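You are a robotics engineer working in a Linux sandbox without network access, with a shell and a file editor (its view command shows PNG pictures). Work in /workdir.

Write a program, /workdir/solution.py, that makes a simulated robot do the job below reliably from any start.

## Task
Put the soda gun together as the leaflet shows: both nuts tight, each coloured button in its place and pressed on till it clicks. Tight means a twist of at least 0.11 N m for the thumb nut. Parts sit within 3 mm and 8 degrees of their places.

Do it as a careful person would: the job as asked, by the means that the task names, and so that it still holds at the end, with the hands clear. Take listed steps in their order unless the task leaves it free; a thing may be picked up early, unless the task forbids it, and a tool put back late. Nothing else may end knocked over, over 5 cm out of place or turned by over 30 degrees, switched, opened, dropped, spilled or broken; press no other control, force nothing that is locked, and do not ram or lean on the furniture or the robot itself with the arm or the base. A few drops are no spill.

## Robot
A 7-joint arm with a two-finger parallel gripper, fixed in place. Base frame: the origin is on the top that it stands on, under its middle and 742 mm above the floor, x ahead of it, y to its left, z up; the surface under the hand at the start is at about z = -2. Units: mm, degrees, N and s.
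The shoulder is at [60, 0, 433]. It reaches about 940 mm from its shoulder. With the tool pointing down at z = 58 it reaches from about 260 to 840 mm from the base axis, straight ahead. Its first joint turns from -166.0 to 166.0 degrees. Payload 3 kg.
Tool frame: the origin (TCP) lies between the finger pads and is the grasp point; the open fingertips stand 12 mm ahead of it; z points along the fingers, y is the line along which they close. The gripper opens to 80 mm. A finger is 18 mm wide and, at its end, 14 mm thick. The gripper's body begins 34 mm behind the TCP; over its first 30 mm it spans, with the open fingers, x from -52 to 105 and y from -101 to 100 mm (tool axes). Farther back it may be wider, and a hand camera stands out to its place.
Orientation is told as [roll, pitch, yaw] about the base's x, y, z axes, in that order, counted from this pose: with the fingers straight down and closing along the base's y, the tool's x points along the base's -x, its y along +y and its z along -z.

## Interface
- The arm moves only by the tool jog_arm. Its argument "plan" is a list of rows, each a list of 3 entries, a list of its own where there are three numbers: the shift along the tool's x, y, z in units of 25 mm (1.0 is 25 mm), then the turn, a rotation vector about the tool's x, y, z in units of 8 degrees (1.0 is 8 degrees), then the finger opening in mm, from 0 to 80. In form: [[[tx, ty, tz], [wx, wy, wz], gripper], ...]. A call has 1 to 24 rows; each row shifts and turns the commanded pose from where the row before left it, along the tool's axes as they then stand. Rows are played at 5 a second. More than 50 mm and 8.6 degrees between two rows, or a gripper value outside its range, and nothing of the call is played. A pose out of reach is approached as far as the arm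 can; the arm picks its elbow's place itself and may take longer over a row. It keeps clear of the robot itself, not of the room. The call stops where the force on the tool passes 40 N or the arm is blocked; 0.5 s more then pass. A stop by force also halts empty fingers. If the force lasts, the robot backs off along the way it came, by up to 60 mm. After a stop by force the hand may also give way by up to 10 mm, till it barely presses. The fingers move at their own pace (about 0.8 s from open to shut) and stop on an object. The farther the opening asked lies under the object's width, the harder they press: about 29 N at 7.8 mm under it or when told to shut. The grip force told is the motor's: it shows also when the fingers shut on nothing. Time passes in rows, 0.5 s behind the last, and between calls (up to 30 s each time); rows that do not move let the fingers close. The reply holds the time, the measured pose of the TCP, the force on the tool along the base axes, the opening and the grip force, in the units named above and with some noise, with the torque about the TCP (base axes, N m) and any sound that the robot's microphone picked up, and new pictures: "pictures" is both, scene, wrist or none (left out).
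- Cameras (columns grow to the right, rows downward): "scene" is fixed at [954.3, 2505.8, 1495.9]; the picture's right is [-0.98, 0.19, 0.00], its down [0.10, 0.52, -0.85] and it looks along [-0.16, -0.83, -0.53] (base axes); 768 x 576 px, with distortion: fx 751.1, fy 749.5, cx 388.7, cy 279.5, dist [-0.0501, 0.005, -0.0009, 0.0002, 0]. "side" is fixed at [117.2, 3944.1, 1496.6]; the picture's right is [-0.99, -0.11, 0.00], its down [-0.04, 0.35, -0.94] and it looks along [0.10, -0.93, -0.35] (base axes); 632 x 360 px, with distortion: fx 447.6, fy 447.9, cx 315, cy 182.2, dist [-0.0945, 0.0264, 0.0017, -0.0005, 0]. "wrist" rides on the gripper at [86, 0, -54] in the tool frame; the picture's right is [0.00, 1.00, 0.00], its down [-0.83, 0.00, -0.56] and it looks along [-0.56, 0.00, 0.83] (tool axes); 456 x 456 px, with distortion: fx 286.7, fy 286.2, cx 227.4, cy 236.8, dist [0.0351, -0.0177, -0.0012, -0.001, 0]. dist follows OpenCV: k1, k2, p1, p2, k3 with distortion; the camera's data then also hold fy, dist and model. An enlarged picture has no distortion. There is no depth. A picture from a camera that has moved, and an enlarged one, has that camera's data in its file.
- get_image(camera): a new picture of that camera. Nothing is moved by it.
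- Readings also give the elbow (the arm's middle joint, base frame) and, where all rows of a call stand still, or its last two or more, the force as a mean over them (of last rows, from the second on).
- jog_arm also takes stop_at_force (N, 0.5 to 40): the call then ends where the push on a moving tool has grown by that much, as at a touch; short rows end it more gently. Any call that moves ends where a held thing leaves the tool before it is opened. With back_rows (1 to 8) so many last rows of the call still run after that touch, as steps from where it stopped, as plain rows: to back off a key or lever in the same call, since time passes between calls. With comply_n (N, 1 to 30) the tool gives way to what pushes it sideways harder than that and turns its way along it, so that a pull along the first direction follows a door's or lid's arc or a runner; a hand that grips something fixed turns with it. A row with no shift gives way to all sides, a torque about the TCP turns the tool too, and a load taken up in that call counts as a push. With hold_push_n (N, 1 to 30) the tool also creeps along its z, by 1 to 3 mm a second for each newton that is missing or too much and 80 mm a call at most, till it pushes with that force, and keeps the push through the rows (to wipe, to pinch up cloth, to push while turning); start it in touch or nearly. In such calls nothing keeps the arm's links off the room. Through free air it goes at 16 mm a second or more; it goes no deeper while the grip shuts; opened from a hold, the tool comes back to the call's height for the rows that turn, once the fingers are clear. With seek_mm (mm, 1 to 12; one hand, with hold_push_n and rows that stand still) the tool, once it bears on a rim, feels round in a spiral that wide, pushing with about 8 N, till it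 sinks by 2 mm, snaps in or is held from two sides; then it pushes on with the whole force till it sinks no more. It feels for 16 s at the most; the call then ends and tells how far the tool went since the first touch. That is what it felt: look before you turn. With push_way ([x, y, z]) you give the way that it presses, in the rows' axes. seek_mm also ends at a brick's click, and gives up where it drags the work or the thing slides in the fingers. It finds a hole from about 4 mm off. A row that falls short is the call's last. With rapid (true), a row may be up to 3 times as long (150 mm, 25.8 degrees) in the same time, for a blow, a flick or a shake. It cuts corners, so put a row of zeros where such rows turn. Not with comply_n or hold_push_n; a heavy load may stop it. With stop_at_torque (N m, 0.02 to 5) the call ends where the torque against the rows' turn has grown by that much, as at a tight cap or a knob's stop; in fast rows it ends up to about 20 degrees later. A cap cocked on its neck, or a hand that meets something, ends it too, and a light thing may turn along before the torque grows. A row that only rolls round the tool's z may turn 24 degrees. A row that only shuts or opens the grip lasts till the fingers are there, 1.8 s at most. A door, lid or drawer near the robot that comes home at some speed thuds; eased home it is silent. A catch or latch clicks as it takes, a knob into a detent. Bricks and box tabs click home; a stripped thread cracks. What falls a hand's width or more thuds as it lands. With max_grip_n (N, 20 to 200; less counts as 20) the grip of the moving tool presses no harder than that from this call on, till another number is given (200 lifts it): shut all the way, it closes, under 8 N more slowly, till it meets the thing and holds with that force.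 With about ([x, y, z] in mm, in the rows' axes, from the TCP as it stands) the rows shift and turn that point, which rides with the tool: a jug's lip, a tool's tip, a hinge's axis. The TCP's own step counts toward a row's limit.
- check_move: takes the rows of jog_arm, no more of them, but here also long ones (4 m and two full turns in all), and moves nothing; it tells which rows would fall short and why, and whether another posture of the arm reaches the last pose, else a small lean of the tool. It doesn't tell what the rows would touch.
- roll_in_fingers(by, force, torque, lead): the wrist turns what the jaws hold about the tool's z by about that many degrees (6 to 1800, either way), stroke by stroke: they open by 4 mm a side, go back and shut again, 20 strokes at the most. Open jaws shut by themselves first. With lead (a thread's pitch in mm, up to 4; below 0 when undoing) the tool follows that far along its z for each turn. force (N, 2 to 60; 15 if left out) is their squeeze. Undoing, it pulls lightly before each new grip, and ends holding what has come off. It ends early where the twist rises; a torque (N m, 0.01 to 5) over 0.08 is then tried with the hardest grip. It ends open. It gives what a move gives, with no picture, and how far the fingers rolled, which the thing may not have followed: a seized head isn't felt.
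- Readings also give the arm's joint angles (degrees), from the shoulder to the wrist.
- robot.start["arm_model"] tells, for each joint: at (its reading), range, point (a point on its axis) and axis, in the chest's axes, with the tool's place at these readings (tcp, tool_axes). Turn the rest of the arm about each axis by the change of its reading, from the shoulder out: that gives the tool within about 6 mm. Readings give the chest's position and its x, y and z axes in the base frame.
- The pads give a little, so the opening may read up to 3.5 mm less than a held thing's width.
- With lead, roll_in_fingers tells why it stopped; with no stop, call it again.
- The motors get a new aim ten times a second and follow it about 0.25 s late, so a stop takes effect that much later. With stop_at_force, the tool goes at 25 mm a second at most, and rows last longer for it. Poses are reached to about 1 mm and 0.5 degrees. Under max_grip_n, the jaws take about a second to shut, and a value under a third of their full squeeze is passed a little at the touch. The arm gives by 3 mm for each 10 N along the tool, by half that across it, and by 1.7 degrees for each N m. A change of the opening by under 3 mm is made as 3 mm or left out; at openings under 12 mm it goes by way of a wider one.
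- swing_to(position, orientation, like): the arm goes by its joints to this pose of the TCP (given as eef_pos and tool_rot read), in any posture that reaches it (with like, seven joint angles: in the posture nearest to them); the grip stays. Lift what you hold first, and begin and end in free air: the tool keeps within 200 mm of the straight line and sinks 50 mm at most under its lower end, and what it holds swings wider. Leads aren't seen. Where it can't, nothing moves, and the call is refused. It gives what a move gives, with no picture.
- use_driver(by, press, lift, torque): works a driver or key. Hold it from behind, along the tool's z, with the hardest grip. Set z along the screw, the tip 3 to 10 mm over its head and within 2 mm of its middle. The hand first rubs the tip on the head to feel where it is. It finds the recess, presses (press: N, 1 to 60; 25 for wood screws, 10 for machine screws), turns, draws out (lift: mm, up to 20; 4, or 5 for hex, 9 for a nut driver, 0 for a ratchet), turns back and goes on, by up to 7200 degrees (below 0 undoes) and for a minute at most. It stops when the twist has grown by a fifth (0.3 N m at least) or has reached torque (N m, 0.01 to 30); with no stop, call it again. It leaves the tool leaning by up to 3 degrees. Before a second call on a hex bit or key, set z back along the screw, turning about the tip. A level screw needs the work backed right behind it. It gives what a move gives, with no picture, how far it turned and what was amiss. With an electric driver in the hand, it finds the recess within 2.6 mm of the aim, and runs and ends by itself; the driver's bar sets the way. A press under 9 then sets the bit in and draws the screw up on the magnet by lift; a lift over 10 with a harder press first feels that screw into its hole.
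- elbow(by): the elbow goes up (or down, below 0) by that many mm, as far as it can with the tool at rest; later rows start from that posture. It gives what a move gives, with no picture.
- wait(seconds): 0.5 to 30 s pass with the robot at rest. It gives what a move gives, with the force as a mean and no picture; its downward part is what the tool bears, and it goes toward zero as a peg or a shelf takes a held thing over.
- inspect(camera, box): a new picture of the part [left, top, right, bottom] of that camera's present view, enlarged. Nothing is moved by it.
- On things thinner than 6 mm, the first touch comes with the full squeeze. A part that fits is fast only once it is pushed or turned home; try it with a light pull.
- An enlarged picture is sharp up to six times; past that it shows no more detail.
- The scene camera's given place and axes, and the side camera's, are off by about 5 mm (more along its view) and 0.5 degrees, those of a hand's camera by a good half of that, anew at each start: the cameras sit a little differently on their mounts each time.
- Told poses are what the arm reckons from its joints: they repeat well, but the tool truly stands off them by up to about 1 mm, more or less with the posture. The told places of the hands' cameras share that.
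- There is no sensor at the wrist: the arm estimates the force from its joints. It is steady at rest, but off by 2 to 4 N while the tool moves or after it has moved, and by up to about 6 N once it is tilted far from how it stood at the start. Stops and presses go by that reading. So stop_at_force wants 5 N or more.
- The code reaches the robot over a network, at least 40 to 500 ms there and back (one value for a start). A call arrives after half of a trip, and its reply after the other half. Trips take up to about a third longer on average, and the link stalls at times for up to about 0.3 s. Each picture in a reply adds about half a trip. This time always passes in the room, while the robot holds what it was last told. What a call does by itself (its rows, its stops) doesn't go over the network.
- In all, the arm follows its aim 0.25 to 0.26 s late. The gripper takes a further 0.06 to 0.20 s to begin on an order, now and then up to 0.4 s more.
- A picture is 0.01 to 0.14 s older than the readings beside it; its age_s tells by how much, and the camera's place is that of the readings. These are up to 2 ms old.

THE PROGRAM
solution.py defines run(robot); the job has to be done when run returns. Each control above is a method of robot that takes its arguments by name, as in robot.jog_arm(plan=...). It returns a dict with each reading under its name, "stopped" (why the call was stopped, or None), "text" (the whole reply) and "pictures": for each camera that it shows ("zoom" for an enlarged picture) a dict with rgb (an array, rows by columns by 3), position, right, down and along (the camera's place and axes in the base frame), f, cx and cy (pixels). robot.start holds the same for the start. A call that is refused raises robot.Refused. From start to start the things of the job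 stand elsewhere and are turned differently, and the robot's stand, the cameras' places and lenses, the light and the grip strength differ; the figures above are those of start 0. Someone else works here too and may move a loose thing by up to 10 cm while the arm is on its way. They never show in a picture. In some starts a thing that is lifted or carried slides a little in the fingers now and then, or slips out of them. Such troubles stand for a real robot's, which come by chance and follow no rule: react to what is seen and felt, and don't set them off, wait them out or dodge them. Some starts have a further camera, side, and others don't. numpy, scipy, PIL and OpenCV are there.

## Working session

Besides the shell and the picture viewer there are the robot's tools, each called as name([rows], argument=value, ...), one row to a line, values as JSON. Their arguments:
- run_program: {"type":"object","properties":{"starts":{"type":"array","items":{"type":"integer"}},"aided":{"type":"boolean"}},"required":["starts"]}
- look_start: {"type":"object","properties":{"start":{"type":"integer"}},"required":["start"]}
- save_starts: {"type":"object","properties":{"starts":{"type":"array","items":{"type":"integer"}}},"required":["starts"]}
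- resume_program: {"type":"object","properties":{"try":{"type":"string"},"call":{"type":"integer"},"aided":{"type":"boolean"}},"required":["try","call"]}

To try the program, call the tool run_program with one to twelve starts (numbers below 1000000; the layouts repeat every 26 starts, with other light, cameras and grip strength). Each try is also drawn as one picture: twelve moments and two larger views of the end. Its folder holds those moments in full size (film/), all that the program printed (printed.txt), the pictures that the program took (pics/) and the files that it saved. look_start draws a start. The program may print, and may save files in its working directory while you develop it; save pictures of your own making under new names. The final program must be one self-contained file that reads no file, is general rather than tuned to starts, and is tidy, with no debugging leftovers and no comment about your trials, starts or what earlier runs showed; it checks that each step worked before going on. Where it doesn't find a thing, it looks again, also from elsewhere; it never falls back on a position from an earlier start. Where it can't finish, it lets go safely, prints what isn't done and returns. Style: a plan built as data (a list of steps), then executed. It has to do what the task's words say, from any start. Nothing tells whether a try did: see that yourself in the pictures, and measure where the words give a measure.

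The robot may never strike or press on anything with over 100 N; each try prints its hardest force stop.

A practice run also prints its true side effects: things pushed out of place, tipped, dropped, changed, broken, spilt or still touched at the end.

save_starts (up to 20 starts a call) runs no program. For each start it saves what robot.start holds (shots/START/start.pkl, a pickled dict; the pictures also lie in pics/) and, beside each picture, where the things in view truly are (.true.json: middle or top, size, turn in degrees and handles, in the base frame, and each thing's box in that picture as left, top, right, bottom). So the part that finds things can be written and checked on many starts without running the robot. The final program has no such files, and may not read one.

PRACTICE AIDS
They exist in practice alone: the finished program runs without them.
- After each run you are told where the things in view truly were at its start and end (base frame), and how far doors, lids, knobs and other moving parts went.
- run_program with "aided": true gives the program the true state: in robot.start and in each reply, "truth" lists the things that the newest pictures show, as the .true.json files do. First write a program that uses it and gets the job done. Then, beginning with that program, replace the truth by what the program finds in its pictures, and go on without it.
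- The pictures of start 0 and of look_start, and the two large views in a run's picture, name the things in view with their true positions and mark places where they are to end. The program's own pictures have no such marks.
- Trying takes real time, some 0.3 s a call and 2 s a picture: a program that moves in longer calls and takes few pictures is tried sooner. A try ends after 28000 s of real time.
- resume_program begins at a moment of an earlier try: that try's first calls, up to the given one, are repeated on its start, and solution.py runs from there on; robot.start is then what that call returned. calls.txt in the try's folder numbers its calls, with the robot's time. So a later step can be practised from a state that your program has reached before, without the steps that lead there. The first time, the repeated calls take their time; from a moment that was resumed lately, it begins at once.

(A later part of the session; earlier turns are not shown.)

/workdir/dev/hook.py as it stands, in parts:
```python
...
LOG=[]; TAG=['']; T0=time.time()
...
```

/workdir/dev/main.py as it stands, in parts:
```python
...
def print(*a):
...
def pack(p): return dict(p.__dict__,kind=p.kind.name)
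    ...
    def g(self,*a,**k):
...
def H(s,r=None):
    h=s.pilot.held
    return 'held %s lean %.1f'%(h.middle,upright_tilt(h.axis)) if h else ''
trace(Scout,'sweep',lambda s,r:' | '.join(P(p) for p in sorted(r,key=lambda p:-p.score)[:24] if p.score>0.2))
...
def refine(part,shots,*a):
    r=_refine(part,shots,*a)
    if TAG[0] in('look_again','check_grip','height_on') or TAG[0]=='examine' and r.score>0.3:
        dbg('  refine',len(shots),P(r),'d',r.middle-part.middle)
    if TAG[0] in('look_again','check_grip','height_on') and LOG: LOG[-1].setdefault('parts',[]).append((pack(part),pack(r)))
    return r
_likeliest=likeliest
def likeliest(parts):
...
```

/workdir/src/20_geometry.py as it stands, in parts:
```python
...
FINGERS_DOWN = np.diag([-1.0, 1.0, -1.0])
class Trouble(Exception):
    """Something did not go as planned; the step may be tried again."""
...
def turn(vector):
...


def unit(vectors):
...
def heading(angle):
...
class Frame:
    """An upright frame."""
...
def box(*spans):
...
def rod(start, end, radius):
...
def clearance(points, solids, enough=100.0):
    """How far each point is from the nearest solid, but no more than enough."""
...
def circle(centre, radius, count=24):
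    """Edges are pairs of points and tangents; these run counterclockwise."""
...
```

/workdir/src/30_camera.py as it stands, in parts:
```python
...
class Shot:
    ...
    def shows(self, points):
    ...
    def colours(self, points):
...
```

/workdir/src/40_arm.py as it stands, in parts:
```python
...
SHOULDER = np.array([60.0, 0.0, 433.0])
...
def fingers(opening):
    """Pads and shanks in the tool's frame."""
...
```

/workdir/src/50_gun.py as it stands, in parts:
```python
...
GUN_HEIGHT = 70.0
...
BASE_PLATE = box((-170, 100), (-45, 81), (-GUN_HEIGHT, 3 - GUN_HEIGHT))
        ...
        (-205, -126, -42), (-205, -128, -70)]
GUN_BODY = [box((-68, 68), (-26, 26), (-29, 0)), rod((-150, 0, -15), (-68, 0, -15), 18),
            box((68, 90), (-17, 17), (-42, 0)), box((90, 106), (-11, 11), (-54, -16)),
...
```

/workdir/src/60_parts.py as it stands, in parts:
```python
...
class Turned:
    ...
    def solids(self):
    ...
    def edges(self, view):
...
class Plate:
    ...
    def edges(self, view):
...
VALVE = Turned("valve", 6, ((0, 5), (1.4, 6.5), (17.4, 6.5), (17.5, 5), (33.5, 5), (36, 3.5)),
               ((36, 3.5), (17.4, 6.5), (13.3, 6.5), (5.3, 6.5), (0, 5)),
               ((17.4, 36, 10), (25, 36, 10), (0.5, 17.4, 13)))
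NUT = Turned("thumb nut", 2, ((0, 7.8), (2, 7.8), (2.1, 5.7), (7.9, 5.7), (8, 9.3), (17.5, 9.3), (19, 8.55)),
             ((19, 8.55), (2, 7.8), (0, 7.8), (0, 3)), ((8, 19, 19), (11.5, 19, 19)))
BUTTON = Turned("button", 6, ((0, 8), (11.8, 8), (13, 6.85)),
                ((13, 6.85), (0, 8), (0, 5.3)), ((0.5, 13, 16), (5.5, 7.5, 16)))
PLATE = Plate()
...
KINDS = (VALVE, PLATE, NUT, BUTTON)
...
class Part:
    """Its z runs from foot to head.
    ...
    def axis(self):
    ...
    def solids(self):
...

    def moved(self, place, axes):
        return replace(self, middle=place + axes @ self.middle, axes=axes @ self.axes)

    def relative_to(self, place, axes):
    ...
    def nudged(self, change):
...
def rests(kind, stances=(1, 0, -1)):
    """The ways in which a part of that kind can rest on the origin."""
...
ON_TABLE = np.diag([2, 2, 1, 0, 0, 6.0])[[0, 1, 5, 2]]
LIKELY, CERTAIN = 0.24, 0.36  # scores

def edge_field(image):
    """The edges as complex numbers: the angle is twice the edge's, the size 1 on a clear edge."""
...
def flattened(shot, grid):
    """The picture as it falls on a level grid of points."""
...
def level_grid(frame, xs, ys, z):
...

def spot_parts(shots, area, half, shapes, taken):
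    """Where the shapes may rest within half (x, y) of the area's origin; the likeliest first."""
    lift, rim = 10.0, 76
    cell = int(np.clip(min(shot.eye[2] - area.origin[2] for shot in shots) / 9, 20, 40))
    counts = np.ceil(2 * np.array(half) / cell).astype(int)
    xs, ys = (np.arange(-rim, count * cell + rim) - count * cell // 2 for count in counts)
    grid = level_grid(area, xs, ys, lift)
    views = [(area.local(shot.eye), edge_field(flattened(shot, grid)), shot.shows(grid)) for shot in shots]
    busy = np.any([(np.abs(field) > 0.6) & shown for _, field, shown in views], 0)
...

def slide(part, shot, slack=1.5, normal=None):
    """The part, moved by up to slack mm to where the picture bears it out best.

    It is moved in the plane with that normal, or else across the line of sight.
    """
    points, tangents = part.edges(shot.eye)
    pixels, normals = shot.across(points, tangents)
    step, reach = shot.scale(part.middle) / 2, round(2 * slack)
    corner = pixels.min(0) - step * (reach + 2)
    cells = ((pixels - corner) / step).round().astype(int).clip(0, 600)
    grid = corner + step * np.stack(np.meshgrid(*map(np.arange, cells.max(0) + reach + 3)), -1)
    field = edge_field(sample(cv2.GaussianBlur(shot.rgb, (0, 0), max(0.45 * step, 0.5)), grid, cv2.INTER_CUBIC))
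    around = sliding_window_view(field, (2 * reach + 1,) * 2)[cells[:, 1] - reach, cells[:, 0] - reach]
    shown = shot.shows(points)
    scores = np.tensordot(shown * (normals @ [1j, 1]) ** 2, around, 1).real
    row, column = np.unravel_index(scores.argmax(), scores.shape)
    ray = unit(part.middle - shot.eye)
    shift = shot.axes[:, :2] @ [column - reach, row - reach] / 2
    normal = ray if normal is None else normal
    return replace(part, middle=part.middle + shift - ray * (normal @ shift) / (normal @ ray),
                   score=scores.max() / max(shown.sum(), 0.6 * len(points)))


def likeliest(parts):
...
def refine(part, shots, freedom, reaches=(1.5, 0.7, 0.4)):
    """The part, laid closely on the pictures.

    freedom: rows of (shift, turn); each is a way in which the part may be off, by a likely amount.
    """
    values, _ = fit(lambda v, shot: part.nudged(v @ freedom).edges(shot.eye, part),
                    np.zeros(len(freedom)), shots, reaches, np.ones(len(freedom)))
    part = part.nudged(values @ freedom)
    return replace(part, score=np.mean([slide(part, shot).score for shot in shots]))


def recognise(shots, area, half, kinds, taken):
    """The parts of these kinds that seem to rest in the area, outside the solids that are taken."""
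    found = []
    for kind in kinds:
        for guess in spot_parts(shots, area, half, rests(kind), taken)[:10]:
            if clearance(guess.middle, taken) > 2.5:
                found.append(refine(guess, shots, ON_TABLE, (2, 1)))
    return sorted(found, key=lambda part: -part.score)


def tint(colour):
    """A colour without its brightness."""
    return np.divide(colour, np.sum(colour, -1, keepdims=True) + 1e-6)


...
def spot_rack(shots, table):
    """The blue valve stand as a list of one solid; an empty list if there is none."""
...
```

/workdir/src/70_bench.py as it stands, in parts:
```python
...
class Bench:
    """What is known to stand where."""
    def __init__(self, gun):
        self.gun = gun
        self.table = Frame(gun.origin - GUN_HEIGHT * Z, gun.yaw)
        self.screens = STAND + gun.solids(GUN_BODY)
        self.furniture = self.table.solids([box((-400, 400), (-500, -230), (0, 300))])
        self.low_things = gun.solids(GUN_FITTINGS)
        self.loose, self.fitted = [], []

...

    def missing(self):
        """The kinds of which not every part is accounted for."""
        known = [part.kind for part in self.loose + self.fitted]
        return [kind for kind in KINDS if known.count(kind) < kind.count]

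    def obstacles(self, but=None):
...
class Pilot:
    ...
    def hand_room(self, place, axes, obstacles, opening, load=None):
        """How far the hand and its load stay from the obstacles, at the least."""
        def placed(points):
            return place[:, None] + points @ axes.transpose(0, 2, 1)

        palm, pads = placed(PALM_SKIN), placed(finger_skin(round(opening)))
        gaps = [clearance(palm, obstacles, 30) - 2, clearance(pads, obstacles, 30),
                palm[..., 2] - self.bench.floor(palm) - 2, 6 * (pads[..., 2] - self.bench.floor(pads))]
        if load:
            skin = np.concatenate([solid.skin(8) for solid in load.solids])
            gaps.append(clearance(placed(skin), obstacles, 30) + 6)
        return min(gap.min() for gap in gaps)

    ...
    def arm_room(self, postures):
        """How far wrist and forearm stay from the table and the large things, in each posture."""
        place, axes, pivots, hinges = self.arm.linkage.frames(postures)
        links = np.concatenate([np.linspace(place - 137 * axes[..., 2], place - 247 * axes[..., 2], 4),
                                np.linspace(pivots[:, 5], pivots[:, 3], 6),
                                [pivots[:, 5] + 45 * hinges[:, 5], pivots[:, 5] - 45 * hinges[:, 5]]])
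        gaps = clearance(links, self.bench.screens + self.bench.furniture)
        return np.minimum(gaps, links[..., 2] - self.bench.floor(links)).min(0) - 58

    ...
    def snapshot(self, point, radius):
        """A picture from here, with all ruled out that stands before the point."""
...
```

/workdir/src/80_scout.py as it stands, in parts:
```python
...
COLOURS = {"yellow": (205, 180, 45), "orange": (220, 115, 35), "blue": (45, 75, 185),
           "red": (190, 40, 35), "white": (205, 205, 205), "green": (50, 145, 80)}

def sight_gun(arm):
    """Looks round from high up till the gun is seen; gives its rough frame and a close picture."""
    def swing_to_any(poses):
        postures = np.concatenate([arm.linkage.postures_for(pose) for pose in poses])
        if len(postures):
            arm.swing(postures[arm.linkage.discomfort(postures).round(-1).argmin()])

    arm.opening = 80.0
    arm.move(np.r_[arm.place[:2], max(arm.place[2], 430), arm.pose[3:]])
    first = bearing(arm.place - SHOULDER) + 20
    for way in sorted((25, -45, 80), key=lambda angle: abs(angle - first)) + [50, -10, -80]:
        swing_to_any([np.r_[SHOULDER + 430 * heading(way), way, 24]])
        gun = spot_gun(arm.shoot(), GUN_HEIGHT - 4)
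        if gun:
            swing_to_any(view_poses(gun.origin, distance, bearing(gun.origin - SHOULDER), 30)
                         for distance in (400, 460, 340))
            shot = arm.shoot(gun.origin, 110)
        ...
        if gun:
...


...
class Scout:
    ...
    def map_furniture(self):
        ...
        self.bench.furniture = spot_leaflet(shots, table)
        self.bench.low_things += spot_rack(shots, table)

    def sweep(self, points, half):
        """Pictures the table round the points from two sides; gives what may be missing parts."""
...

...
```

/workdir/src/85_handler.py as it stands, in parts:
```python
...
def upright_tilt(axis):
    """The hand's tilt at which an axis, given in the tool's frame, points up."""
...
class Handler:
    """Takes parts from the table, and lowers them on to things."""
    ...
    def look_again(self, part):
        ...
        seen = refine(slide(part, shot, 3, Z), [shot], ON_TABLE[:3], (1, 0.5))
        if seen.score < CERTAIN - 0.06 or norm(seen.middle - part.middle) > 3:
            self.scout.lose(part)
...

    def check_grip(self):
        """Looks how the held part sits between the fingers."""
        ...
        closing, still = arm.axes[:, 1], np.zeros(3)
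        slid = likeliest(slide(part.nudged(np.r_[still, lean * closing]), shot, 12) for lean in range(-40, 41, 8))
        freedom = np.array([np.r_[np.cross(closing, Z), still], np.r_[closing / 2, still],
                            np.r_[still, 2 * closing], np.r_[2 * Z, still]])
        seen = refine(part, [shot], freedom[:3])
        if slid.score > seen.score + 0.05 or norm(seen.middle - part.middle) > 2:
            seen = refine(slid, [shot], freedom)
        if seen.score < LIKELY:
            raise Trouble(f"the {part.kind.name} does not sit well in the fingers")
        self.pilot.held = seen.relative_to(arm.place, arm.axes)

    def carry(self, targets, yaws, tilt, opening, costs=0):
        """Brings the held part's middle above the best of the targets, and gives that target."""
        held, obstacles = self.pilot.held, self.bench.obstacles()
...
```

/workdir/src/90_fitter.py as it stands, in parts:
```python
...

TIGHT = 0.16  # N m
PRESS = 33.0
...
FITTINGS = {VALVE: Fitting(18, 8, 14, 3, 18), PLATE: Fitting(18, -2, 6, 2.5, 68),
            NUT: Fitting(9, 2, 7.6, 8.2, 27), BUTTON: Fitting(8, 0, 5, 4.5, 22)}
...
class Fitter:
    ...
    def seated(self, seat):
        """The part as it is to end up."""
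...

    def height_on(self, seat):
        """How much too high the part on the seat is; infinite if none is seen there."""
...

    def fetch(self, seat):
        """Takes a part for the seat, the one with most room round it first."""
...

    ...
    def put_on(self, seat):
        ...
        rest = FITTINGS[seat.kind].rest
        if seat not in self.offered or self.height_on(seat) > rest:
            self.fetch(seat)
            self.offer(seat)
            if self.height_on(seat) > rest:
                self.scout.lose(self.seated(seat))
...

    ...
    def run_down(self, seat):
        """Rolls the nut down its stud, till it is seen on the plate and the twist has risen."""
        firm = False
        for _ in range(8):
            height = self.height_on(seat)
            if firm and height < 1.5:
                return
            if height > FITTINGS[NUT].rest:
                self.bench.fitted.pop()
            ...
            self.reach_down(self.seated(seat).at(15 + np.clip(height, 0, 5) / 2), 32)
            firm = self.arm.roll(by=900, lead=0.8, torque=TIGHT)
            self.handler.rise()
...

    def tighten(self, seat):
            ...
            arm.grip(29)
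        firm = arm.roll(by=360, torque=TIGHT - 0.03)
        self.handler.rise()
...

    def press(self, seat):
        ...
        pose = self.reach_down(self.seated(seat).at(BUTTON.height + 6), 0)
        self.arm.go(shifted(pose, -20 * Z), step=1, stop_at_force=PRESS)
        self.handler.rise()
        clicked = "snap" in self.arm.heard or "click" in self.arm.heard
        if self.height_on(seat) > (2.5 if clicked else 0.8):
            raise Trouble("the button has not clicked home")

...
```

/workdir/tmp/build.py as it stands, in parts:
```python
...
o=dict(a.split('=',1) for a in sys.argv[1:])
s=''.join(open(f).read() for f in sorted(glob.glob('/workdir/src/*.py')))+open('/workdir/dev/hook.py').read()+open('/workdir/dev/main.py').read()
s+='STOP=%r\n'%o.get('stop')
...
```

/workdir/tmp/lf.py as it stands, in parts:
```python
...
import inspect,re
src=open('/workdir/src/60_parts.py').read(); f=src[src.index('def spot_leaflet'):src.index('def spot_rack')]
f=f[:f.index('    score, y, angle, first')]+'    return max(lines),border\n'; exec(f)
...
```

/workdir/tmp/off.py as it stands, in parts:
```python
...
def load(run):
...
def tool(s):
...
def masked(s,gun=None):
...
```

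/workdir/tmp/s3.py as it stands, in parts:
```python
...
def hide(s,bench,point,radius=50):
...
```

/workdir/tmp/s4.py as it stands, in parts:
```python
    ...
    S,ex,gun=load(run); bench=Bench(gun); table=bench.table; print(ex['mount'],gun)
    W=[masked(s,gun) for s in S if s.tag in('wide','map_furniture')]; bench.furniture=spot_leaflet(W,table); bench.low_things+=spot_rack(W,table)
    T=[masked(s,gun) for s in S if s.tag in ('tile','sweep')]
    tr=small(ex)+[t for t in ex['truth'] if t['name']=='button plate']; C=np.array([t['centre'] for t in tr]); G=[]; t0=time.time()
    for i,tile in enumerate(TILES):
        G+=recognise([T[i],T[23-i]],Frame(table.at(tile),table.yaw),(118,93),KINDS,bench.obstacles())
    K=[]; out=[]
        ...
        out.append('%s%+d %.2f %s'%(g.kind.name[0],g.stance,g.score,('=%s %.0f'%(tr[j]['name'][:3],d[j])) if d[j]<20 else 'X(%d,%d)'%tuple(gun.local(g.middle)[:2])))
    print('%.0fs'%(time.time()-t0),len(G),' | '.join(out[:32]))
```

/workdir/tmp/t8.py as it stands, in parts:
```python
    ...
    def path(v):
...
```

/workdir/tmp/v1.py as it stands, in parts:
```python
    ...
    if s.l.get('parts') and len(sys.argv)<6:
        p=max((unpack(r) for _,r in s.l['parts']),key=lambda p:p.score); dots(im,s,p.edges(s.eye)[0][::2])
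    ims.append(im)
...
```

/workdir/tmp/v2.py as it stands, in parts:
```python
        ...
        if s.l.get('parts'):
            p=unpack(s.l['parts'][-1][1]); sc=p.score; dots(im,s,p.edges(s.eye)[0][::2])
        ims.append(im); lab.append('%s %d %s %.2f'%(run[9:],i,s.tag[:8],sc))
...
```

View /workdir/tmp/a.png

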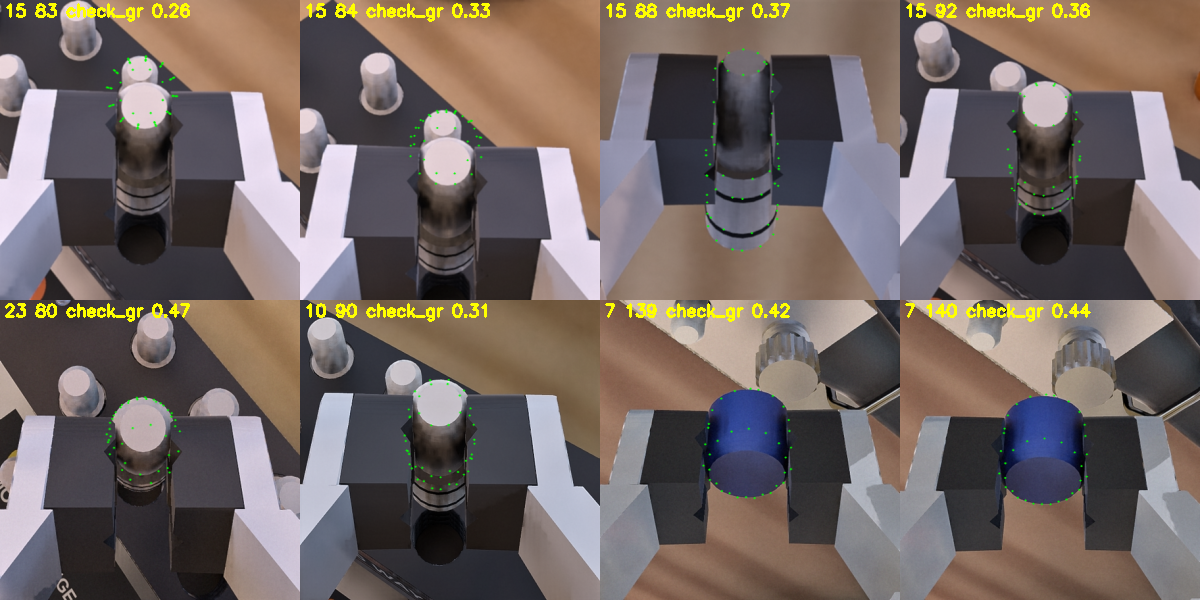

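```bash
cd /workdir && cat > tmp/cg.py <<'E'
exec(open('/workdir/tmp/off.py').read())
def unpack(d): return Part(**dict(d,kind={k.name:k for k in KINDS}[d['kind']]))
for run in sys.argv[1:]:
    S,ex,gun=load(run); print(run)
    for i,s in enumerate(S):
        if s.tag!='check_grip': continue
        l=s._l; P,A=l['p'],Rotation.from_euler('xyz',l['rot'],degrees=True).as_matrix()@FINGERS_DOWN
        pk=unpack(l['parts'][0][0]); cg=unpack(l['parts'][-1][1])
        T=[t for t in l['truth'] or [] if t['name'].endswith(pk.kind.name)]
        t=min(T,key=lambda t:norm(t['centre']-pk.middle)) if T else None
        f=lambda v:'%.1f,%.1f,%.1f'%tuple(v@A)
        print(' %d%s t%d cg %s s%.2f T %s'%(i,pk.kind.name[0] if pk.kind is not PLATE else 'P',upright_tilt(pk.axis@A),f(cg.middle-pk.middle),cg.score,f(t['centre']-pk.middle) if t and norm(t['centre']-pk.middle)<20 else '-'),end=' |')
    print()
E
python3 tmp/cg.py 026_start10 026_start23 026_start15 026_start7
```

```text
026_start10
 68v t0 cg 0.1,-0.2,0.0 s0.52 T -0.1,0.5,0.1 | 71v t-27 cg -0.1,-0.4,0.0 s0.47 T -0.6,0.0,1.0 | 74v t14 cg 1.4,-0.3,0.4 s0.63 T -0.0,-0.0,2.0 | 77v t0 cg 0.0,0.1,-0.0 s0.47 T -0.2,-0.6,0.9 | 80v t0 cg -0.3,-0.7,0.0 s0.54 T 0.4,-0.2,-0.9 | 90v t75 cg -0.6,-0.3,3.7 s0.31 T 0.3,-0.0,0.2 | 93P t0 cg 0.1,-0.4,0.0 s0.79 T -0.1,-0.6,-0.0 | 96t t0 cg -0.0,-0.6,-0.0 s0.51 T 0.2,-0.7,0.5 | 104t t0 cg 0.5,0.1,-0.0 s0.45 T 0.8,0.1,0.1 | 112b t0 cg -0.5,-0.2,0.0 s0.52 T -0.2,-0.1,-0.3 | 118b t45 cg 0.1,-0.6,0.1 s0.42 T -1.0,-0.3,0.9 | 123b t0 cg 0.2,0.3,-0.0 s0.53 T -1.1,0.5,0.5 | 127b t37 cg -0.5,-1.0,-0.4 s0.46 T -0.9,-0.4,-0.2 | 131b t-27 cg -0.5,-0.0,0.3 s0.46 T 0.5,0.8,0.0 | 135b t-15 cg 0.9,-0.3,-0.3 s0.54 T 0.4,-0.3,0.4 | 139b t0 cg 0.2,-0.3,0.0 s0.54 T -0.7,-0.1,0.6 |
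026_start23
 69v t0 cg -0.7,0.4,0.8 s0.44 T -1.1,-0.3,0.3 | 72v t0 cg -0.2,0.5,-0.0 s0.41 T -1.6,-0.3,0.2 | 75v t0 cg 0.3,-0.1,-0.0 s0.48 T -0.4,-0.6,-0.5 | 78v t37 cg -0.2,0.0,-0.1 s0.42 T 0.8,0.4,-0.8 | 80v t61 cg 2.0,0.1,-0.4 s0.47 T -0.8,0.7,0.7 | 81v t48 cg 0.0,-0.0,0.0 s0.51 T -2.8,0.6,1.0 | 85v t0 cg -0.3,0.4,-0.0 s0.47 T -0.5,-0.1,0.4 | 88v t-14 cg -0.4,-0.0,0.1 s0.51 T 0.5,0.6,0.1 | 91P t0 cg 2.0,-0.0,0.0 s0.57 T -0.7,-0.5,0.7 | 94t t0 cg 1.2,-0.9,0.0 s0.45 T 0.3,-2.0,0.5 | 102t t14 cg 0.4,-0.1,0.1 s0.35 T -0.5,-0.7,-0.2 | 118b t-15 cg 0.6,-0.3,-0.2 s0.63 T 2.1,-1.0,-1.3 | 122b t0 cg 0.2,-0.3,0.0 s0.54 T -1.1,-1.1,-0.4 | 126b t14 cg 0.0,-0.1,0.0 s0.58 T -0.5,-0.7,-0.3 | 130b t0 cg -1.6,-0.0,0.0 s0.60 T -0.1,0.5,-0.7 | 134b t0 cg -0.6,-0.2,-0.0 s0.43 T -0.6,-0.9,-0.6 | 138b t44 cg -0.2,-0.1,-0.2 s0.47 T -0.2,-0.9,-0.1 |
026_start15
 68v t0 cg -0.0,-0.4,-0.0 s0.44 T -0.6,-0.1,-0.1 | 71v t15 cg -0.3,0.2,-0.1 s0.47 T -0.1,-0.2,-0.7 | 74v t0 cg 1.0,-0.1,0.0 s0.51 T 0.4,-0.0,0.4 | 77v t-27 cg 1.7,-0.3,-0.9 s0.39 T 0.6,-0.2,-0.4 | 80v t0 cg 0.2,0.1,0.0 s0.48 T -0.1,0.4,0.2 | 83v t74 cg 5.6,-0.1,7.9 s0.26 T 0.2,-0.1,-0.8 | 84v t49 cg 0.0,0.2,0.1 s0.33 T -5.3,0.0,-8.6 | 88v t105 cg 0.1,-0.3,0.0 s0.37 T - | 92v t74 cg -0.1,0.1,-0.3 s0.36 T -0.3,0.2,-0.0 | 95P t0 cg 1.5,-0.1,-0.0 s0.66 T 0.2,0.4,0.5 | 98t t0 cg 1.1,-1.2,-0.0 s0.51 T 1.1,-0.9,0.3 | 105t t0 cg 0.4,-0.3,-0.0 s0.46 T 0.6,0.1,-0.1 | 120b t38 cg 0.0,-0.3,0.0 s0.53 T -0.5,-0.0,-0.7 | 195b t0 cg 0.9,-0.5,0.0 s0.56 T 0.3,-0.5,-0.1 | 199b t44 cg -0.1,0.3,-0.1 s0.49 T -0.2,0.4,-0.8 | 233b t0 cg -0.4,-0.1,0.0 s0.50 T -1.1,0.3,-0.1 | 234b t0 cg -1.0,-0.3,0.0 s0.49 T -0.2,-0.3,-0.6 | 239b t0 cg -0.9,-0.4,-0.0 s0.64 T 0.6,-0.0,-0.5 |
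026_start7
 96v t0 cg -0.7,0.5,0.8 s0.46 T -0.0,-0.1,-0.6 | 99v t-14 cg 0.0,0.2,-0.0 s0.46 T 0.2,-0.3,-1.0 | 102v t0 cg 0.2,0.4,-0.0 s0.43 T 0.0,0.6,-0.5 | 105v t0 cg -0.2,0.5,-0.0 s0.52 T -0.2,0.3,-0.1 | 108v t0 cg 0.0,0.5,-0.0 s0.49 T 0.3,-0.2,-0.5 | 111v t0 cg -0.6,0.0,0.8 s0.43 T 0.4,-0.3,0.0 | 114P t14 cg -0.7,-0.1,-0.2 s0.61 T -0.2,-0.3,-1.4 | 117t t0 cg 0.1,0.6,-0.0 s0.44 T -0.4,0.1,-0.3 | 124t t0 cg -0.5,0.3,0.0 s0.40 T -0.3,-0.0,-0.9 | 131b t0 cg 0.0,0.5,0.0 s0.51 T -0.1,-0.4,-0.5 | 135b t0 cg 0.0,0.4,-0.0 s0.47 T -1.1,-0.6,0.7 | 139b t0 cg 0.3,0.7,1.5 s0.42 T -0.1,0.3,1.1 | 140b t19 cg 0.2,-0.1,-0.0 s0.44 T -0.4,-0.4,-0.3 | 144b t0 cg -0.9,-0.0,-0.0 s0.58 T -0.5,-0.5,-1.2 | 148b t0 cg -0.7,0.9,0.0 s0.59 T -0.1,0.4,-0.7 | 152b t0 cg 0.6,0.4,0.0 s0.46 T 0.3,0.3,0.1 | 156b t0 cg 0.1,0.5,0.0 s0.57 T -0.2,-0.1,-0.5 |
```

```bash
cd /workdir && cat > tmp/ed.py <<'E'
def sub(f,old,new):
    f='/workdir/'+f; s=open(f).read(); assert s.count(old)==1,(f,s.count(old),old[:60]); open(f,'w').write(s.replace(old,new))
def between(f,a,b,new):
    f='/workdir/'+f; s=open(f).read(); assert s.count(a)==1,(f,s.count(a),a); i=s.index(a); j=s.index(b,i) if b else len(s); open(f,'w').write(s[:i]+new+s[j:])
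E
cp -r src tmp/src_026 && python3 - <<'E'
import sys; sys.path.insert(0,'/workdir/tmp')
from ed import *
between('src/60_parts.py','def spot_parts','def slide','''def spot_parts(shots, area, half, shapes, bench):
    """Where the shapes may rest within half (x, y) of the area's origin; the likeliest first."""
    lift, rim, taken = 10.0, 76, bench.obstacles()
    cell = int(np.clip(min(shot.eye[2] - area.origin[2] for shot in shots) / 9, 20, 40))
    counts = np.ceil(2 * np.array(half) / cell).astype(int)
    xs, ys = (np.arange(-rim, count * cell + rim) - count * cell // 2 for count in counts)
    grid = level_grid(area, xs, ys, lift)
    views = [(area.local(shot.eye), edge_field(flattened(shot, grid)), shot.shows(grid)) for shot in shots]
    busy = np.any([(np.abs(field) > 0.6) & shown for _, field, shown in views], 0)
    views = [(eye, sliding_window_view(field * shown, (cell, cell)),
              sliding_window_view(shown, (cell, cell))) for eye, field, shown in views]

    def agreement(shape, column, row, rise):
        agreed, seen = 0, 0.3
        for eye, field, shown in views:
            eye = eye - [xs[column + cell // 2], ys[row + cell // 2], rise]
            points, tangents = shape.edges(eye)
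            rays = np.stack([points, points + 0.1 * tangents]) - eye
            here, ahead = (eye + rays * (lift - rise - eye[2]) / rays[..., 2:]) @ [1, 1j, 0]
            at = (row + here.imag.round().astype(int).clip(-rim, rim),
                  column + here.real.round().astype(int).clip(-rim, rim))
            expected = np.exp(-2j * np.angle(ahead - here)).astype(np.complex64)
            agreed += np.tensordot(expected, field[at], 1).real / len(here)
            seen += shown[at].sum(0, np.uint8) / len(here)
        return agreed / seen

    found = []
    for column, row in product(*(rim + cell * np.arange(count) for count in counts)):
        places = grid[row:row + cell:4, column:column + cell:4]
        places = places[clearance(places, taken) > shapes[0].kind.radius / 4]
        if busy[row - 8:row + cell + 8, column - 8:column + cell + 8].sum() < 15:
            continue
        for rise in {rise for rise in bench.floor(places) - area.origin[2] if rise > -lift}:
            scores = np.array([agreement(shape, column, row, rise) for shape in shapes])
            best = scores.max(0)
            for y, x in np.argwhere((best > 0.18) & (best == cv2.dilate(best, np.ones((11, 11))))):
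                shape = replace(shapes[scores[:, y, x].argmax()], score=best[y, x])
                found.append(shape.moved(area.at([xs[column + x], ys[row + y], rise]), turn(area.yaw * Z)))
    return sorted((part for part in found if part.keeps_off(taken)), key=lambda part: -part.score)


''')
between('src/60_parts.py','    part = part.nudged(values @ freedom)\n','def tint','''    part = part.nudged(values @ freedom)
    shares = [min(shot.shows(part.edges(shot.eye)[0]).mean() / 0.6, 1) for shot in shots]
    return replace(part, score=sum(slide(part, shot).score for shot in shots) / max(sum(shares), 1))


def recognise(shots, area, half, kinds, bench):
    """The parts of these kinds that seem to rest in the area, besides those that are known."""
    found = [refine(guess, shots, ON_TABLE, (2, 1)) for kind in kinds
             for guess in spot_parts(shots, area, half, rests(kind), bench)[:10]]
    return sorted(found, key=lambda part: -part.score)


''')
sub('src/60_parts.py','''    def moved(self, place, axes):
        return replace(self, middle''','''    def keeps_off(self, solids):
        return clearance(self.at(self.kind.height * np.array([[0.25], [0.75]])), solids).min() > 1

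    def moved(self, place, axes):
        return replace(self, middle''')
sub('src/50_gun.py','GUN_BODY = [box((-68, 68), (-26, 26), (-29, 0)), rod(','GUN_HEAD = box((-68, 68), (-26, 26), (-29, 0))\nGUN_BODY = [GUN_HEAD, rod(')
between('src/70_bench.py','        self.loose, self.fitted = [], []','    def missing','''        self.ledges = gun.solids([BASE_PLATE, GUN_HEAD])
        self.loose, self.fitted = [], []

    def floor(self, points):
        """The height of the table, or of the highest flat thing, under the points."""
        heights = np.full(points.shape[:-1], self.table.origin[2])
        for ledge in self.ledges + [part.solids[0] for part in self.fitted if part.kind is PLATE]:
            local = (points - ledge.middle) @ ledge.axes
            over = (np.abs(local) < ledge.half)[..., :2].all(-1) & (local[..., 2] > -ledge.half[2])
            heights = np.where(over, heights.clip(ledge.middle[2] + ledge.half[2]), heights)
        return heights

''')
sub('src/70_bench.py','''        gaps = [clearance(palm, obstacles, 30) - 2, clearance(pads, obstacles, 30),
                palm[..., 2] - self.bench.floor(palm) - 2, 6 * (pads[..., 2] - self.bench.floor(pads))]''','''        top = self.bench.table.origin[2]
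        gaps = [clearance(palm, obstacles, 30) - 2, clearance(pads, obstacles, 30),
                palm[..., 2] - top - 2, 6 * (pads[..., 2] - top)]''')
sub('src/70_bench.py','links[..., 2] - self.bench.floor(links)','links[..., 2] - self.bench.table.origin[2]')
between('src/80_scout.py','TILES = ','def sight_gun','''COLOURS = {"yellow": (180, 150, 55), "orange": (170, 95, 45), "blue": (55, 75, 150),
           "red": (140, 48, 45), "white": (170, 168, 180), "green": (52, 105, 70)}


@dataclass(frozen=True)
class Search:
    """Tiles to be pictured: their middles in the table's frame, their half size, and from how far."""
    tiles: list
    half: tuple
    distance: float


WHOLE_TABLE = Search([(x, y, 0) for row, y in enumerate((-150, 30, 210))
                      for x in (-365, -135, 95, 325)[::(-1) ** row]], (118, 93), 380)
BY_THE_GUN = Search([(x * side - 60, 45 * side, 0) for side in (1, -1) for x in (-110, 0, 110)], (60, 50), 230)
ON_THE_GUN = Search([(0, 0, GUN_HEIGHT)], (70, 30), 230)


''')
sub('src/80_scout.py','''        self.bench.low_things += spot_rack(shots, table)
''','''        racks = spot_rack(shots, table)
        self.bench.low_things += racks
        self.bench.ledges += racks
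''')
between('src/80_scout.py','    def sweep(self',None,'''    def sweep(self, search):
        """Pictures each tile from two sides; gives what may be missing parts."""
        table = self.bench.table
        side = heading(table.yaw + 90 + 50 * self.sweeps)
        self.sweeps += 1
        tiles = [(point, []) for point in table.at(search.tiles)]
        for way in (1, -1):
            for point, shots in tiles[::way]:
                offset = (point - SHOULDER) * [1, 1, 0]
                aim = point + 10 * Z + unit(offset) * (np.clip(norm(offset), 200, 830) - norm(offset))
                with suppress(NoWay):
                    shots.append(self.pilot.look(aim, max(search.half) + 30, search.distance, shots, way * side))
        return [part for point, shots in tiles if shots
                for part in recognise(shots, Frame(point, table.yaw), search.half, self.bench.missing(), self.bench)]

    def examine(self, guess):
        """Looks closely from two sides, or three in doubt; notes and tells whether a part is there."""
        shots = []

        def look():
            shots.append(self.pilot.look(guess.middle, 38 + guess.kind.radius, 165 + guess.kind.radius, shots))
            return shots[-1]

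        area = Frame(np.r_[guess.middle[:2], self.bench.floor(guess.middle)], 0)
        kinds = [PLATE] if guess.kind is PLATE else [VALVE, NUT, BUTTON]
        for part in recognise([look(), look()], area, (20, 20), kinds, self.bench)[:1]:
            if (part.kind in self.bench.missing() and part.score > GOOD
                    and (part.score > CERTAIN or slide(part, look()).score > FAIR)):
                spots = circle(part.middle, 3, 8)[0]
                colour = np.median([shot.colours(spots) for shot in shots], (0, 1))
                self.bench.loose.append(replace(part, colour=colour))
                return True
        return False

    def follow_up(self, guesses):
        """Examines the likeliest guesses, till several in a row have come to nothing."""
        misses = []
        for guess in sorted(guesses, key=lambda part: -part.score):
            if (len(misses) < 6 and guess.score > FAINT and guess.kind in self.bench.missing()
                    and guess.keeps_off(self.bench.obstacles())
                    and all(norm(guess.middle - miss) > 14 for miss in misses)):
                misses.append(guess.middle)
                with suppress(NoWay):
                    if self.examine(guess):
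                        misses.clear()

    def take_stock(self):
        """Searches for the parts that are missing: where they were, round there, then everywhere."""
        lost, self.last_seen = self.last_seen, []
        self.follow_up(lost)
        nearby = Search([self.bench.table.local(part.middle) * [1, 1, 0] for part in lost], (130, 130), 380)
        for search in (nearby, WHOLE_TABLE, BY_THE_GUN, ON_THE_GUN):
            if self.bench.missing() and search.tiles:
                self.follow_up(self.sweep(search))

    def lose(self, part, shift=0):
        """Notes that the part is no longer where it was thought to be, but perhaps so far from there."""
        if part in self.bench.loose:
            self.bench.loose.remove(part)
        middle = np.r_[part.middle[:2], self.bench.floor(part.middle) + 10] + shift
        self.last_seen.append(replace(part, middle=middle, score=1.0))

    def known(self, kind, colour):
        """The loose parts of that kind; of buttons, the one of that colour."""
        parts = [part for part in self.bench.loose if part.kind is kind]
        if not (colour and parts):
            return parts
        buttons = parts + [part for part in self.bench.fitted if part.kind is kind]
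        gaps = norm(tint([part.colour for part in buttons])[:, None] - tint(list(COLOURS.values())), axis=2)
        return [buttons[index] for index, name in zip(*linear_sum_assignment(gaps ** 2))
                if list(COLOURS)[name] == colour and gaps[index, name] < 0.2 and index < len(parts)]

    def find(self, kind, colour):
        """The same, after a search if one is needed."""
        if self.last_seen or not self.known(kind, colour):
            self.take_stock()
        if not self.known(kind, colour):
            raise Trouble(f"the {kind.name} was not found")
        return self.known(kind, colour)


''')
sub('src/60_parts.py','LIKELY, CERTAIN = 0.24, 0.36  # scores','FAINT, FAIR, GOOD, CERTAIN = 0.24, 0.3, 0.36, 0.48  # scores')
sub('src/85_handler.py','seen.score < CERTAIN - 0.06','seen.score < FAIR')
between('src/85_handler.py','        slid = likeliest(','        self.pilot.held = seen.rel','''        freedom = np.array([np.r_[np.cross(closing, Z), still], np.r_[closing / 2, still],
                            np.r_[still, 2 * closing], np.r_[2 * Z, still]])
        seen = refine(part, [shot], freedom[:3])
        best = seen.score + 0.1
        for lean in range(-40, 41, 8):
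            slid = refine(slide(part.nudged(np.r_[still, lean * closing]), shot, 12), [shot], freedom, (0.7, 0.4))
            if slid.score - abs(lean) / 150 > best:
                seen, best = slid, slid.score - abs(lean) / 150
        if seen.score < FAINT:
            raise Trouble(f"the {part.kind.name} does not sit well in the fingers")
''')
between('src/90_fitter.py','    def height_on','    def fetch','''    def height_on(self, seat, limit):
        """How much too high the part on the seat is; infinite if none is seen there.

        As long as that seems to be over the limit, the seat is pictured from another side.
        """
        part = replace(self.seated(seat), sunk=-1 - seat.foot[2])
        top, radius = part.at(seat.kind.height), 18 + seat.kind.radius
        shots, height = [], np.inf
        while height > limit and len(shots) < 3:
            shots.append(self.pilot.look(top, radius, 170, shots) if shots else self.pilot.snapshot(top, radius))
            toward = unit(shots[-1].eye - top) * [1, 1, 0]
            seen = likeliest(slide(part.moved(lift * Z, np.eye(3)), shots[-1], 2, toward) for lift in (0, 3, 6))
            if seen.score > FAIR and norm(toward) > 0.37:
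                height = min(height, (seen.middle - part.middle)[2])
        return height

''')
f='src/90_fitter.py'
sub(f,'or self.height_on(seat) > rest:','or self.height_on(seat, rest) > rest:')
sub(f,'if self.height_on(seat) > rest:','if self.height_on(seat, rest) > rest:')
sub(f,'''        firm = False
        for _ in range(8):
            height = self.height_on(seat)
            if firm and height < 1.5:
                return
            if height > FITTINGS[NUT].rest:''','''        firm, rest = False, FITTINGS[NUT].rest
        for _ in range(8):
            height = self.height_on(seat, 1.5 if firm else rest)
            if firm and height <= 1.5:
                return
            if height > rest:''')
sub(f,'torque=TIGHT)','torque=TIGHT + 0.03)')
sub(f,'torque=TIGHT - 0.03)','torque=TIGHT + 0.015)')
sub(f,'TIGHT = 0.16','TIGHT = 0.11')
sub(f,'''        clicked = "snap" in self.arm.heard or "click" in self.arm.heard
        if self.height_on(seat) > (2.5 if clicked else 0.8):''','''        limit = 2.5 if "snap" in self.arm.heard or "click" in self.arm.heard else 0.8
        if self.height_on(seat, limit) > limit:''')
E
grep -c snap runs/026_start{7,10,23,15}/dbg.txt; grep -h "heard" runs/026_start{7,10,23,15}/dbg.txt | sed -e 's/\[[^]]*\] \[[^]]*\] F/F/' -e 's/Tz.*heard/heard/' | cut -c1-150 | head -30
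```

```text
runs/026_start7/dbg.txt:6
runs/026_start10/dbg.txt:6
runs/026_start23/dbg.txt:6
runs/026_start15/dbg.txt:4
   #617 1193.2 jog21 g0 {'stop_at_force': 33.0} F [-0.6, 0.9, 3.8] heard: snap stopped in row 21: the force on the tool changed by as much as was aske
   #645 1233.7 jog21 g0 {'stop_at_force': 33.0} F [-0.2, -0.7, 4.6] heard: snap stopped in row 21: the force on the tool changed by as much as was ask
   #700 1310.8 jog21 g0 {'stop_at_force': 33.0} F [1.2, 1.0, 4.4] heard: snap stopped in row 20: the force on the tool changed by as much as was asked
   #727 1349.8 jog20 g0 {'stop_at_force': 33.0} F [-0.4, 1.0, 3.2] heard: snap stopped in row 20: the force on the tool changed by as much as was aske
   #757 1394.8 jog20 g0 {'stop_at_force': 33.0} F [-0.2, 1.4, 4.5] heard: snap stopped in row 20: the force on the tool changed by as much as was aske
   #784 1433.5 jog20 g0 {'stop_at_force': 33.0} F [0.1, 0.7, 4.4] heard: snap stopped in row 20: the force on the tool changed by as much as was asked
   #346 575.2 swing_to {'position': [444.8, 204.0, 141.0], 'like': [28, 19, 0, 148, 0, 13, -157]} F [-0.1, -0.7, 0.7] heard: thud stopped: the held th
   #586 1416.5 jog21 g0 {'stop_at_force': 33.0} F [1.6, -1.5, 3.5] heard: snap stopped in row 21: the force on the tool changed by as much as was aske
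   #635 1535.8 jog21 g0 {'stop_at_force': 33.0} F [1.7, -1.6, 3.2] heard: snap stopped in row 19: the force on the tool changed by as much as was aske
   #663 1583.1 jog21 g0 {'stop_at_force': 33.0} F [1.7, -1.7, 4.6] heard: snap stopped in row 20: the force on the tool changed by as much as was aske
   #691 1633.6 jog21 g0 {'stop_at_force': 33.0} F [1.3, -2.1, 4.0] heard: snap stopped in row 19: the force on the tool changed by as much as was aske
   #722 1702.5 jog21 g0 {'stop_at_force': 33.0} F [1.2, 0.3, 2.2] heard: snap stopped in row 19: the force on the tool changed by as much as was asked
   #776 1787.9 jog20 g0 {'stop_at_force': 33.0} F [2.3, -2.6, 4.0] heard: snap stopped in row 20: the force on the tool changed by as much as was aske
   #616 1449.8 jog20 g0 {'stop_at_force': 33.0} F [-8.6, -6.4, 27.6] heard: snap
   #643 1490.0 jog21 g0 {'stop_at_force': 33.0} F [1.1, 1.2, 4.5] heard: snap stopped in row 21: the force on the tool changed by as much as was asked
   #670 1530.7 jog20 g0 {'stop_at_force': 33.0} F [-0.2, 0.0, 2.6] heard: snap stopped in row 20: the force on the tool changed by as much as was aske
   #699 1573.8 jog21 g0 {'stop_at_force': 33.0} F [-0.5, 1.3, 3.4] heard: snap stopped in row 21: the force on the tool changed by as much as was aske
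   #728 1616.6 jog21 g0 {'stop_at_force': 33.0} F [-1.0, 0.4, 1.9] heard: snap stopped in row 21: the force on the tool changed by as much as was aske
   #758 1659.3 jog21 g0 {'stop_at_force': 33.0} F [-0.7, 0.9, 2.6] heard: snap stopped in row 21: the force on the tool changed by as much as was aske
   #892 2184.4 jog20 g0 {'stop_at_force': 33.0} F [1.3, -2.7, 1.4] heard: snap stopped in row 18: the force on the tool changed by as much as was aske
   #920 2224.9 jog20 g0 {'stop_at_force': 33.0} F [1.3, -1.4, 4.1] heard: snap stopped in row 20: the force on the tool changed by as much as was aske
   #1087 2478.3 jog20 g0 {'stop_at_force': 33.0} F [-6.4, -5.2, 30.7] heard: snap
   #1115 2521.3 jog20 g0 {'stop_at_force': 33.0} F [-0.5, -0.8, 5.0] heard: snap stopped in row 20: the force on the tool changed by as much as was as
```

```bash
cd /workdir && sed -i 's/shifted(pose, -20 \* Z), step=1, stop_at_force=PRESS/shifted(pose, -23 * Z), step=1.05, stop_at_force=PRESS/' src/90_fitter.py && sed -i 's/enumerate(TILES)/enumerate(WHOLE_TABLE.tiles)/; s/KINDS,bench.obstacles())/KINDS,bench)/; s/bench.low_things+=spot_rack(W,table)/R=spot_rack(W,table); bench.low_things+=R; bench.ledges+=R/; s/T=\[masked(s,gun) for s in S if s.tag in (.tile.,.sweep.)\]/T=[masked(s,gun) for s in [s for s in S if s.tag in ("tile","sweep")][:24]]/; s/out\[:32\]/out[:24]/; s/; print(ex\[.mount.\],gun)//' tmp/s4.py && (python3 tmp/s4.py 026_start3 & python3 tmp/s4.py 026_start17; wait)
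cat > tmp/t.py <<'E'
exec(open('/workdir/tmp/off.py').read())
def unpack(d): return Part(**dict(d,kind={k.name:k for k in KINDS}[d['kind']]))
class O: pass
for run in sys.argv[1:]:
    S,ex,gun=load(run); print(run); t0=time.time(); n=0
    for i,s in enumerate(S):
        if s.tag!='check_grip': continue
        h=O(); h.arm=O(); h.pilot=O(); h.arm.place,h.arm.axes=tool(s); h.arm.shoot=lambda *a:s.hide([f.moved(*tool(s)) for f in fingers(s.l['width']+2)])
        p=h.pilot.held=unpack(s.l['parts'][0][0]).relative_to(*tool(s)); n+=1
        try: Handler.check_grip(h)
        except Trouble as e: print(i,e); continue
        q=h.pilot.held; d=q.middle-p.middle; dl=upright_tilt(q.axis)-upright_tilt(p.axis)
        if norm(d)>1.3 or abs(dl)>3 or q.score<0.38: print(' ',i,p.kind.name,d,'%.1f s%.2f'%(dl,q.score))
    print('%.1fs each'%((time.time()-t0)/n))
E
python3 tmp/t.py 026_start10 026_start23 026_start15 026_start7
```

```text
369s 178 b+1 0.75 =whi 1 | b+1 0.71 =blu 1 | b+1 0.66 =yel 1 | t+1 0.63 =thu 0 | b+1 0.62 =but 0 | b+1 0.61 =gre 0 | t+1 0.60 =thu 1 | b+1 0.58 =ora 1 | b+1 0.57 =red 1 | v+1 0.55 =val 1 | b+0 0.54 X(93,-25) | b+0 0.54 X(93,-24) | v+1 0.53 =val 1 | v+1 0.53 =val 1 | v+1 0.53 =val 1 | b+0 0.45 X(93,-21) | b+0 0.45 X(-158,-33) | v+1 0.43 =val 2 | b+0 0.41 X(-202,-115) | t+0 0.39 X(90,-25) | t+0 0.39 X(90,-25) | t+0 0.39 X(93,-23) | t+0 0.38 X(93,-23) | t+0 0.38 X(90,-32)
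381s 166 b+1 0.78 =but 0 | b+1 0.74 =blu 0 | b+1 0.64 =red 1 | b+1 0.62 =gre 0 | b+1 0.61 =whi 1 | b+1 0.61 =ora 1 | t+1 0.59 =thu 1 | b+1 0.59 =yel 0 | v+1 0.58 =val 1 | t+1 0.57 =thu 1 | v+1 0.57 =val 0 | v+1 0.52 =val 0 | v+1 0.51 =val 1 | v+1 0.46 =val 0 | v+1 0.43 =blu 1 | b+0 0.38 X(-203,-98) | t+0 0.37 X(86,-6) | t+0 0.34 X(86,-6) | b+0 0.34 X(-190,-117) | b+0 0.33 X(-190,-114) | v+1 0.31 =red 1 | b+0 0.30 X(65,-14) | t+0 0.29 X(81,-7) | t+0 0.29 X(92,-4)
026_start10
  74 valve [ 1.37 -0.31  0.36] 1.2 s0.63
  90 valve [ 0.18 -0.3   0.67] 0.2 s0.32
0.3s each
026_start23
  80 valve [-0.09 -0.26 -0.17] -0.1 s0.35
  91 button plate [-0.29 -0.35  1.78] 0.0 s0.71
  94 thumb nut [-0.11 -0.88  1.29] 0.4 s0.58
  102 thumb nut [-0.95 -0.13  1.28] 0.4 s0.45
  130 button [-1.58 -0.04  0.01] 0.5 s0.60
0.2s each
026_start15
  77 valve [ 1.7 -0.3 -0.9] -0.1 s0.39
  83 valve [-0.08  0.32 -0.29] 0.4 s0.35
  84 valve [0.01 0.19 0.05] -1.9 s0.33
  88 valve [ 0.15 -0.34  0.04] -0.2 s0.37
  92 valve [-0.09  0.14 -0.34] 0.8 s0.36
  98 thumb nut [ 1.06 -1.17 -0.  ] 1.1 s0.51
0.3s each
026_start7
  139 button [-0.51  0.65  1.81] -0.4 s0.55
  140 button [ 0.19 -0.08 -0.  ] -3.4 s0.44
0.2s each
```

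```bash
cd /workdir && python3 - <<'E'
import sys; sys.path.insert(0,'/workdir/tmp')
from ed import *
sub('src/60_parts.py','''    shares = [min(shot.shows(part.edges(shot.eye)[0]).mean() / 0.6, 1) for shot in shots]
    return replace(part, score=sum(slide(part, shot).score for shot in shots) / max(sum(shares), 1))''','''    weights = [min(0.5 + shot.shows(part.edges(shot.eye)[0]).mean(), 1) for shot in shots]
    return replace(part, score=sum(slide(part, shot).score for shot in shots) / max(sum(weights), 1))''')
E
python3 -m cProfile -s tottime tmp/s4.py 026_start3 | head -18 | cut -c1-600
```

```text
59s 178 b+1 0.72 =whi 1 | b+1 0.71 =blu 1 | b+1 0.66 =yel 1 | t+1 0.63 =thu 0 | b+1 0.62 =but 0 | b+1 0.61 =gre 0 | t+1 0.60 =thu 1 | b+1 0.58 =ora 1 | b+1 0.57 =red 1 | v+1 0.55 =val 1 | v+1 0.53 =val 1 | v+1 0.53 =val 1 | v+1 0.53 =val 1 | v+1 0.43 =val 2 | b+0 0.36 X(93,-25) | b+0 0.36 X(93,-24) | b+0 0.34 X(210,-106) | b+0 0.34 X(213,-133) | b+1 0.32 X(37,63) | b+0 0.31 X(-35,40) | v-1 0.31 X(40,63) | b+0 0.30 X(93,-21) | v+1 0.29 =whi 3 | b+0 0.29 X(-36,62)
         19413867 function calls (19389778 primitive calls) in 60.979 seconds

   Ordered by: internal time

   ncalls  tottime  percall  cumtime  percall filename:lineno(function)
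    70044   34.222    0.000   48.764    0.001 60_parts.py:189(agreement)
   140444    4.542    0.000    5.333    0.000 numeric.py:1002(tensordot)
   190770    2.716    0.000    6.971    0.000 60_parts.py:129(edges)
   582214    2.634    0.000    2.634    0.000 {method 'reduce' of 'numpy.ufunc' objects}
   486920    1.271    0.000    1.691    0.000 _methods.py:98(_clip)
   503673    1.267    0.000    2.164    0.000 _linalg.py:2623(norm)
    54355    1.128    0.000    1.128    0.000 30_camera.py:25(pixels)
   120730    1.008    0.000    2.859    0.000 60_parts.py:58(edges)
   318708    0.716    0.000    2.196    0.000 20_geometry.py:19(unit)
   148918    0.531    0.000    0.623    0.000 shape_base.py:380(stack)
     3408    0.485    0.000    0.485    0.000 {remap}
        1    0.402    0.402    0.680    0.680 60_parts.py:269(spot_leaflet)
```

```bash
cd /workdir && sed -i 's/agreed += np.tensordot(expected, field\[at\], 1).real/agreed += np.einsum("i,ijk", expected, field[at]).real/' src/60_parts.py && cat > tmp/t.py <<'E'
exec(open('/workdir/tmp/off.py').read())
S,ex,gun=load('026_start3'); bench=Bench(gun); table=bench.table
T=[masked(s,gun) for s in [s for s in S if s.tag in ("tile","sweep")][:24]]
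for i in (2,5):
    t0=time.time()
    G=recognise([T[i],T[23-i]],Frame(table.at(WHOLE_TABLE.tiles[i]),table.yaw),(118,93),[VALVE],bench)
    print(WHOLE_TABLE.tiles[i],time.time()-t0,[(g.stance,gun.local(g.middle).round(),round(g.score,2)) for g in G[:5]])
E
python3 tmp/t.py
```

```text
(95, -150, 0) 1.3749489784240723 []
(95, 30, 0) 2.0705642700195312 [(1, array([133.,  -6., -51.]), 0.53), (1, array([ 55.,  48., -47.]), 0.43), (-1, array([ 41.,  63., -49.]), 0.31), (1, array([184.,  35., -54.]), 0.29), (1, array([-15., 126., -54.]), 0.29)]
```

```bash
cd /workdir && python3 - <<'E'
import sys; sys.path.insert(0,'/workdir/tmp')
from ed import *
sub('dev/main.py',"if TAG[0] in('look_again','check_grip','height_on') or TAG[0]=='examine'","if TAG[0]=='examine'")
sub('dev/main.py',"if TAG[0] in('look_again','check_grip','height_on') and LOG","if TAG[0] in('look_again','examine') and LOG")
sub('dev/main.py',"_likeliest=likeliest","""_cg=Handler.check_grip
def cg(s):
    p=s.pilot.held.moved(s.arm.place,s.arm.axes)
    try: _cg(s)
    finally: LOG[-1]['parts']=[(pack(p),pack(s.pilot.held.moved(s.arm.place,s.arm.axes)))]
Handler.check_grip=cg
_likeliest=likeliest""")
sub('dev/main.py',"return 'held %s lean %.1f'%(h.middle,upright_tilt(h.axis))","return 'held %s lean %.0f'%(h.middle.round(1),upright_tilt(h.axis))")
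sub('tmp/v2.py',"p=unpack(s.l['parts'][-1][1])","p=max((unpack(r) for _,r in s.l['parts']),key=lambda p:p.score)")
E
python3 tmp/build.py tries=4
```

```text
(no output)
```

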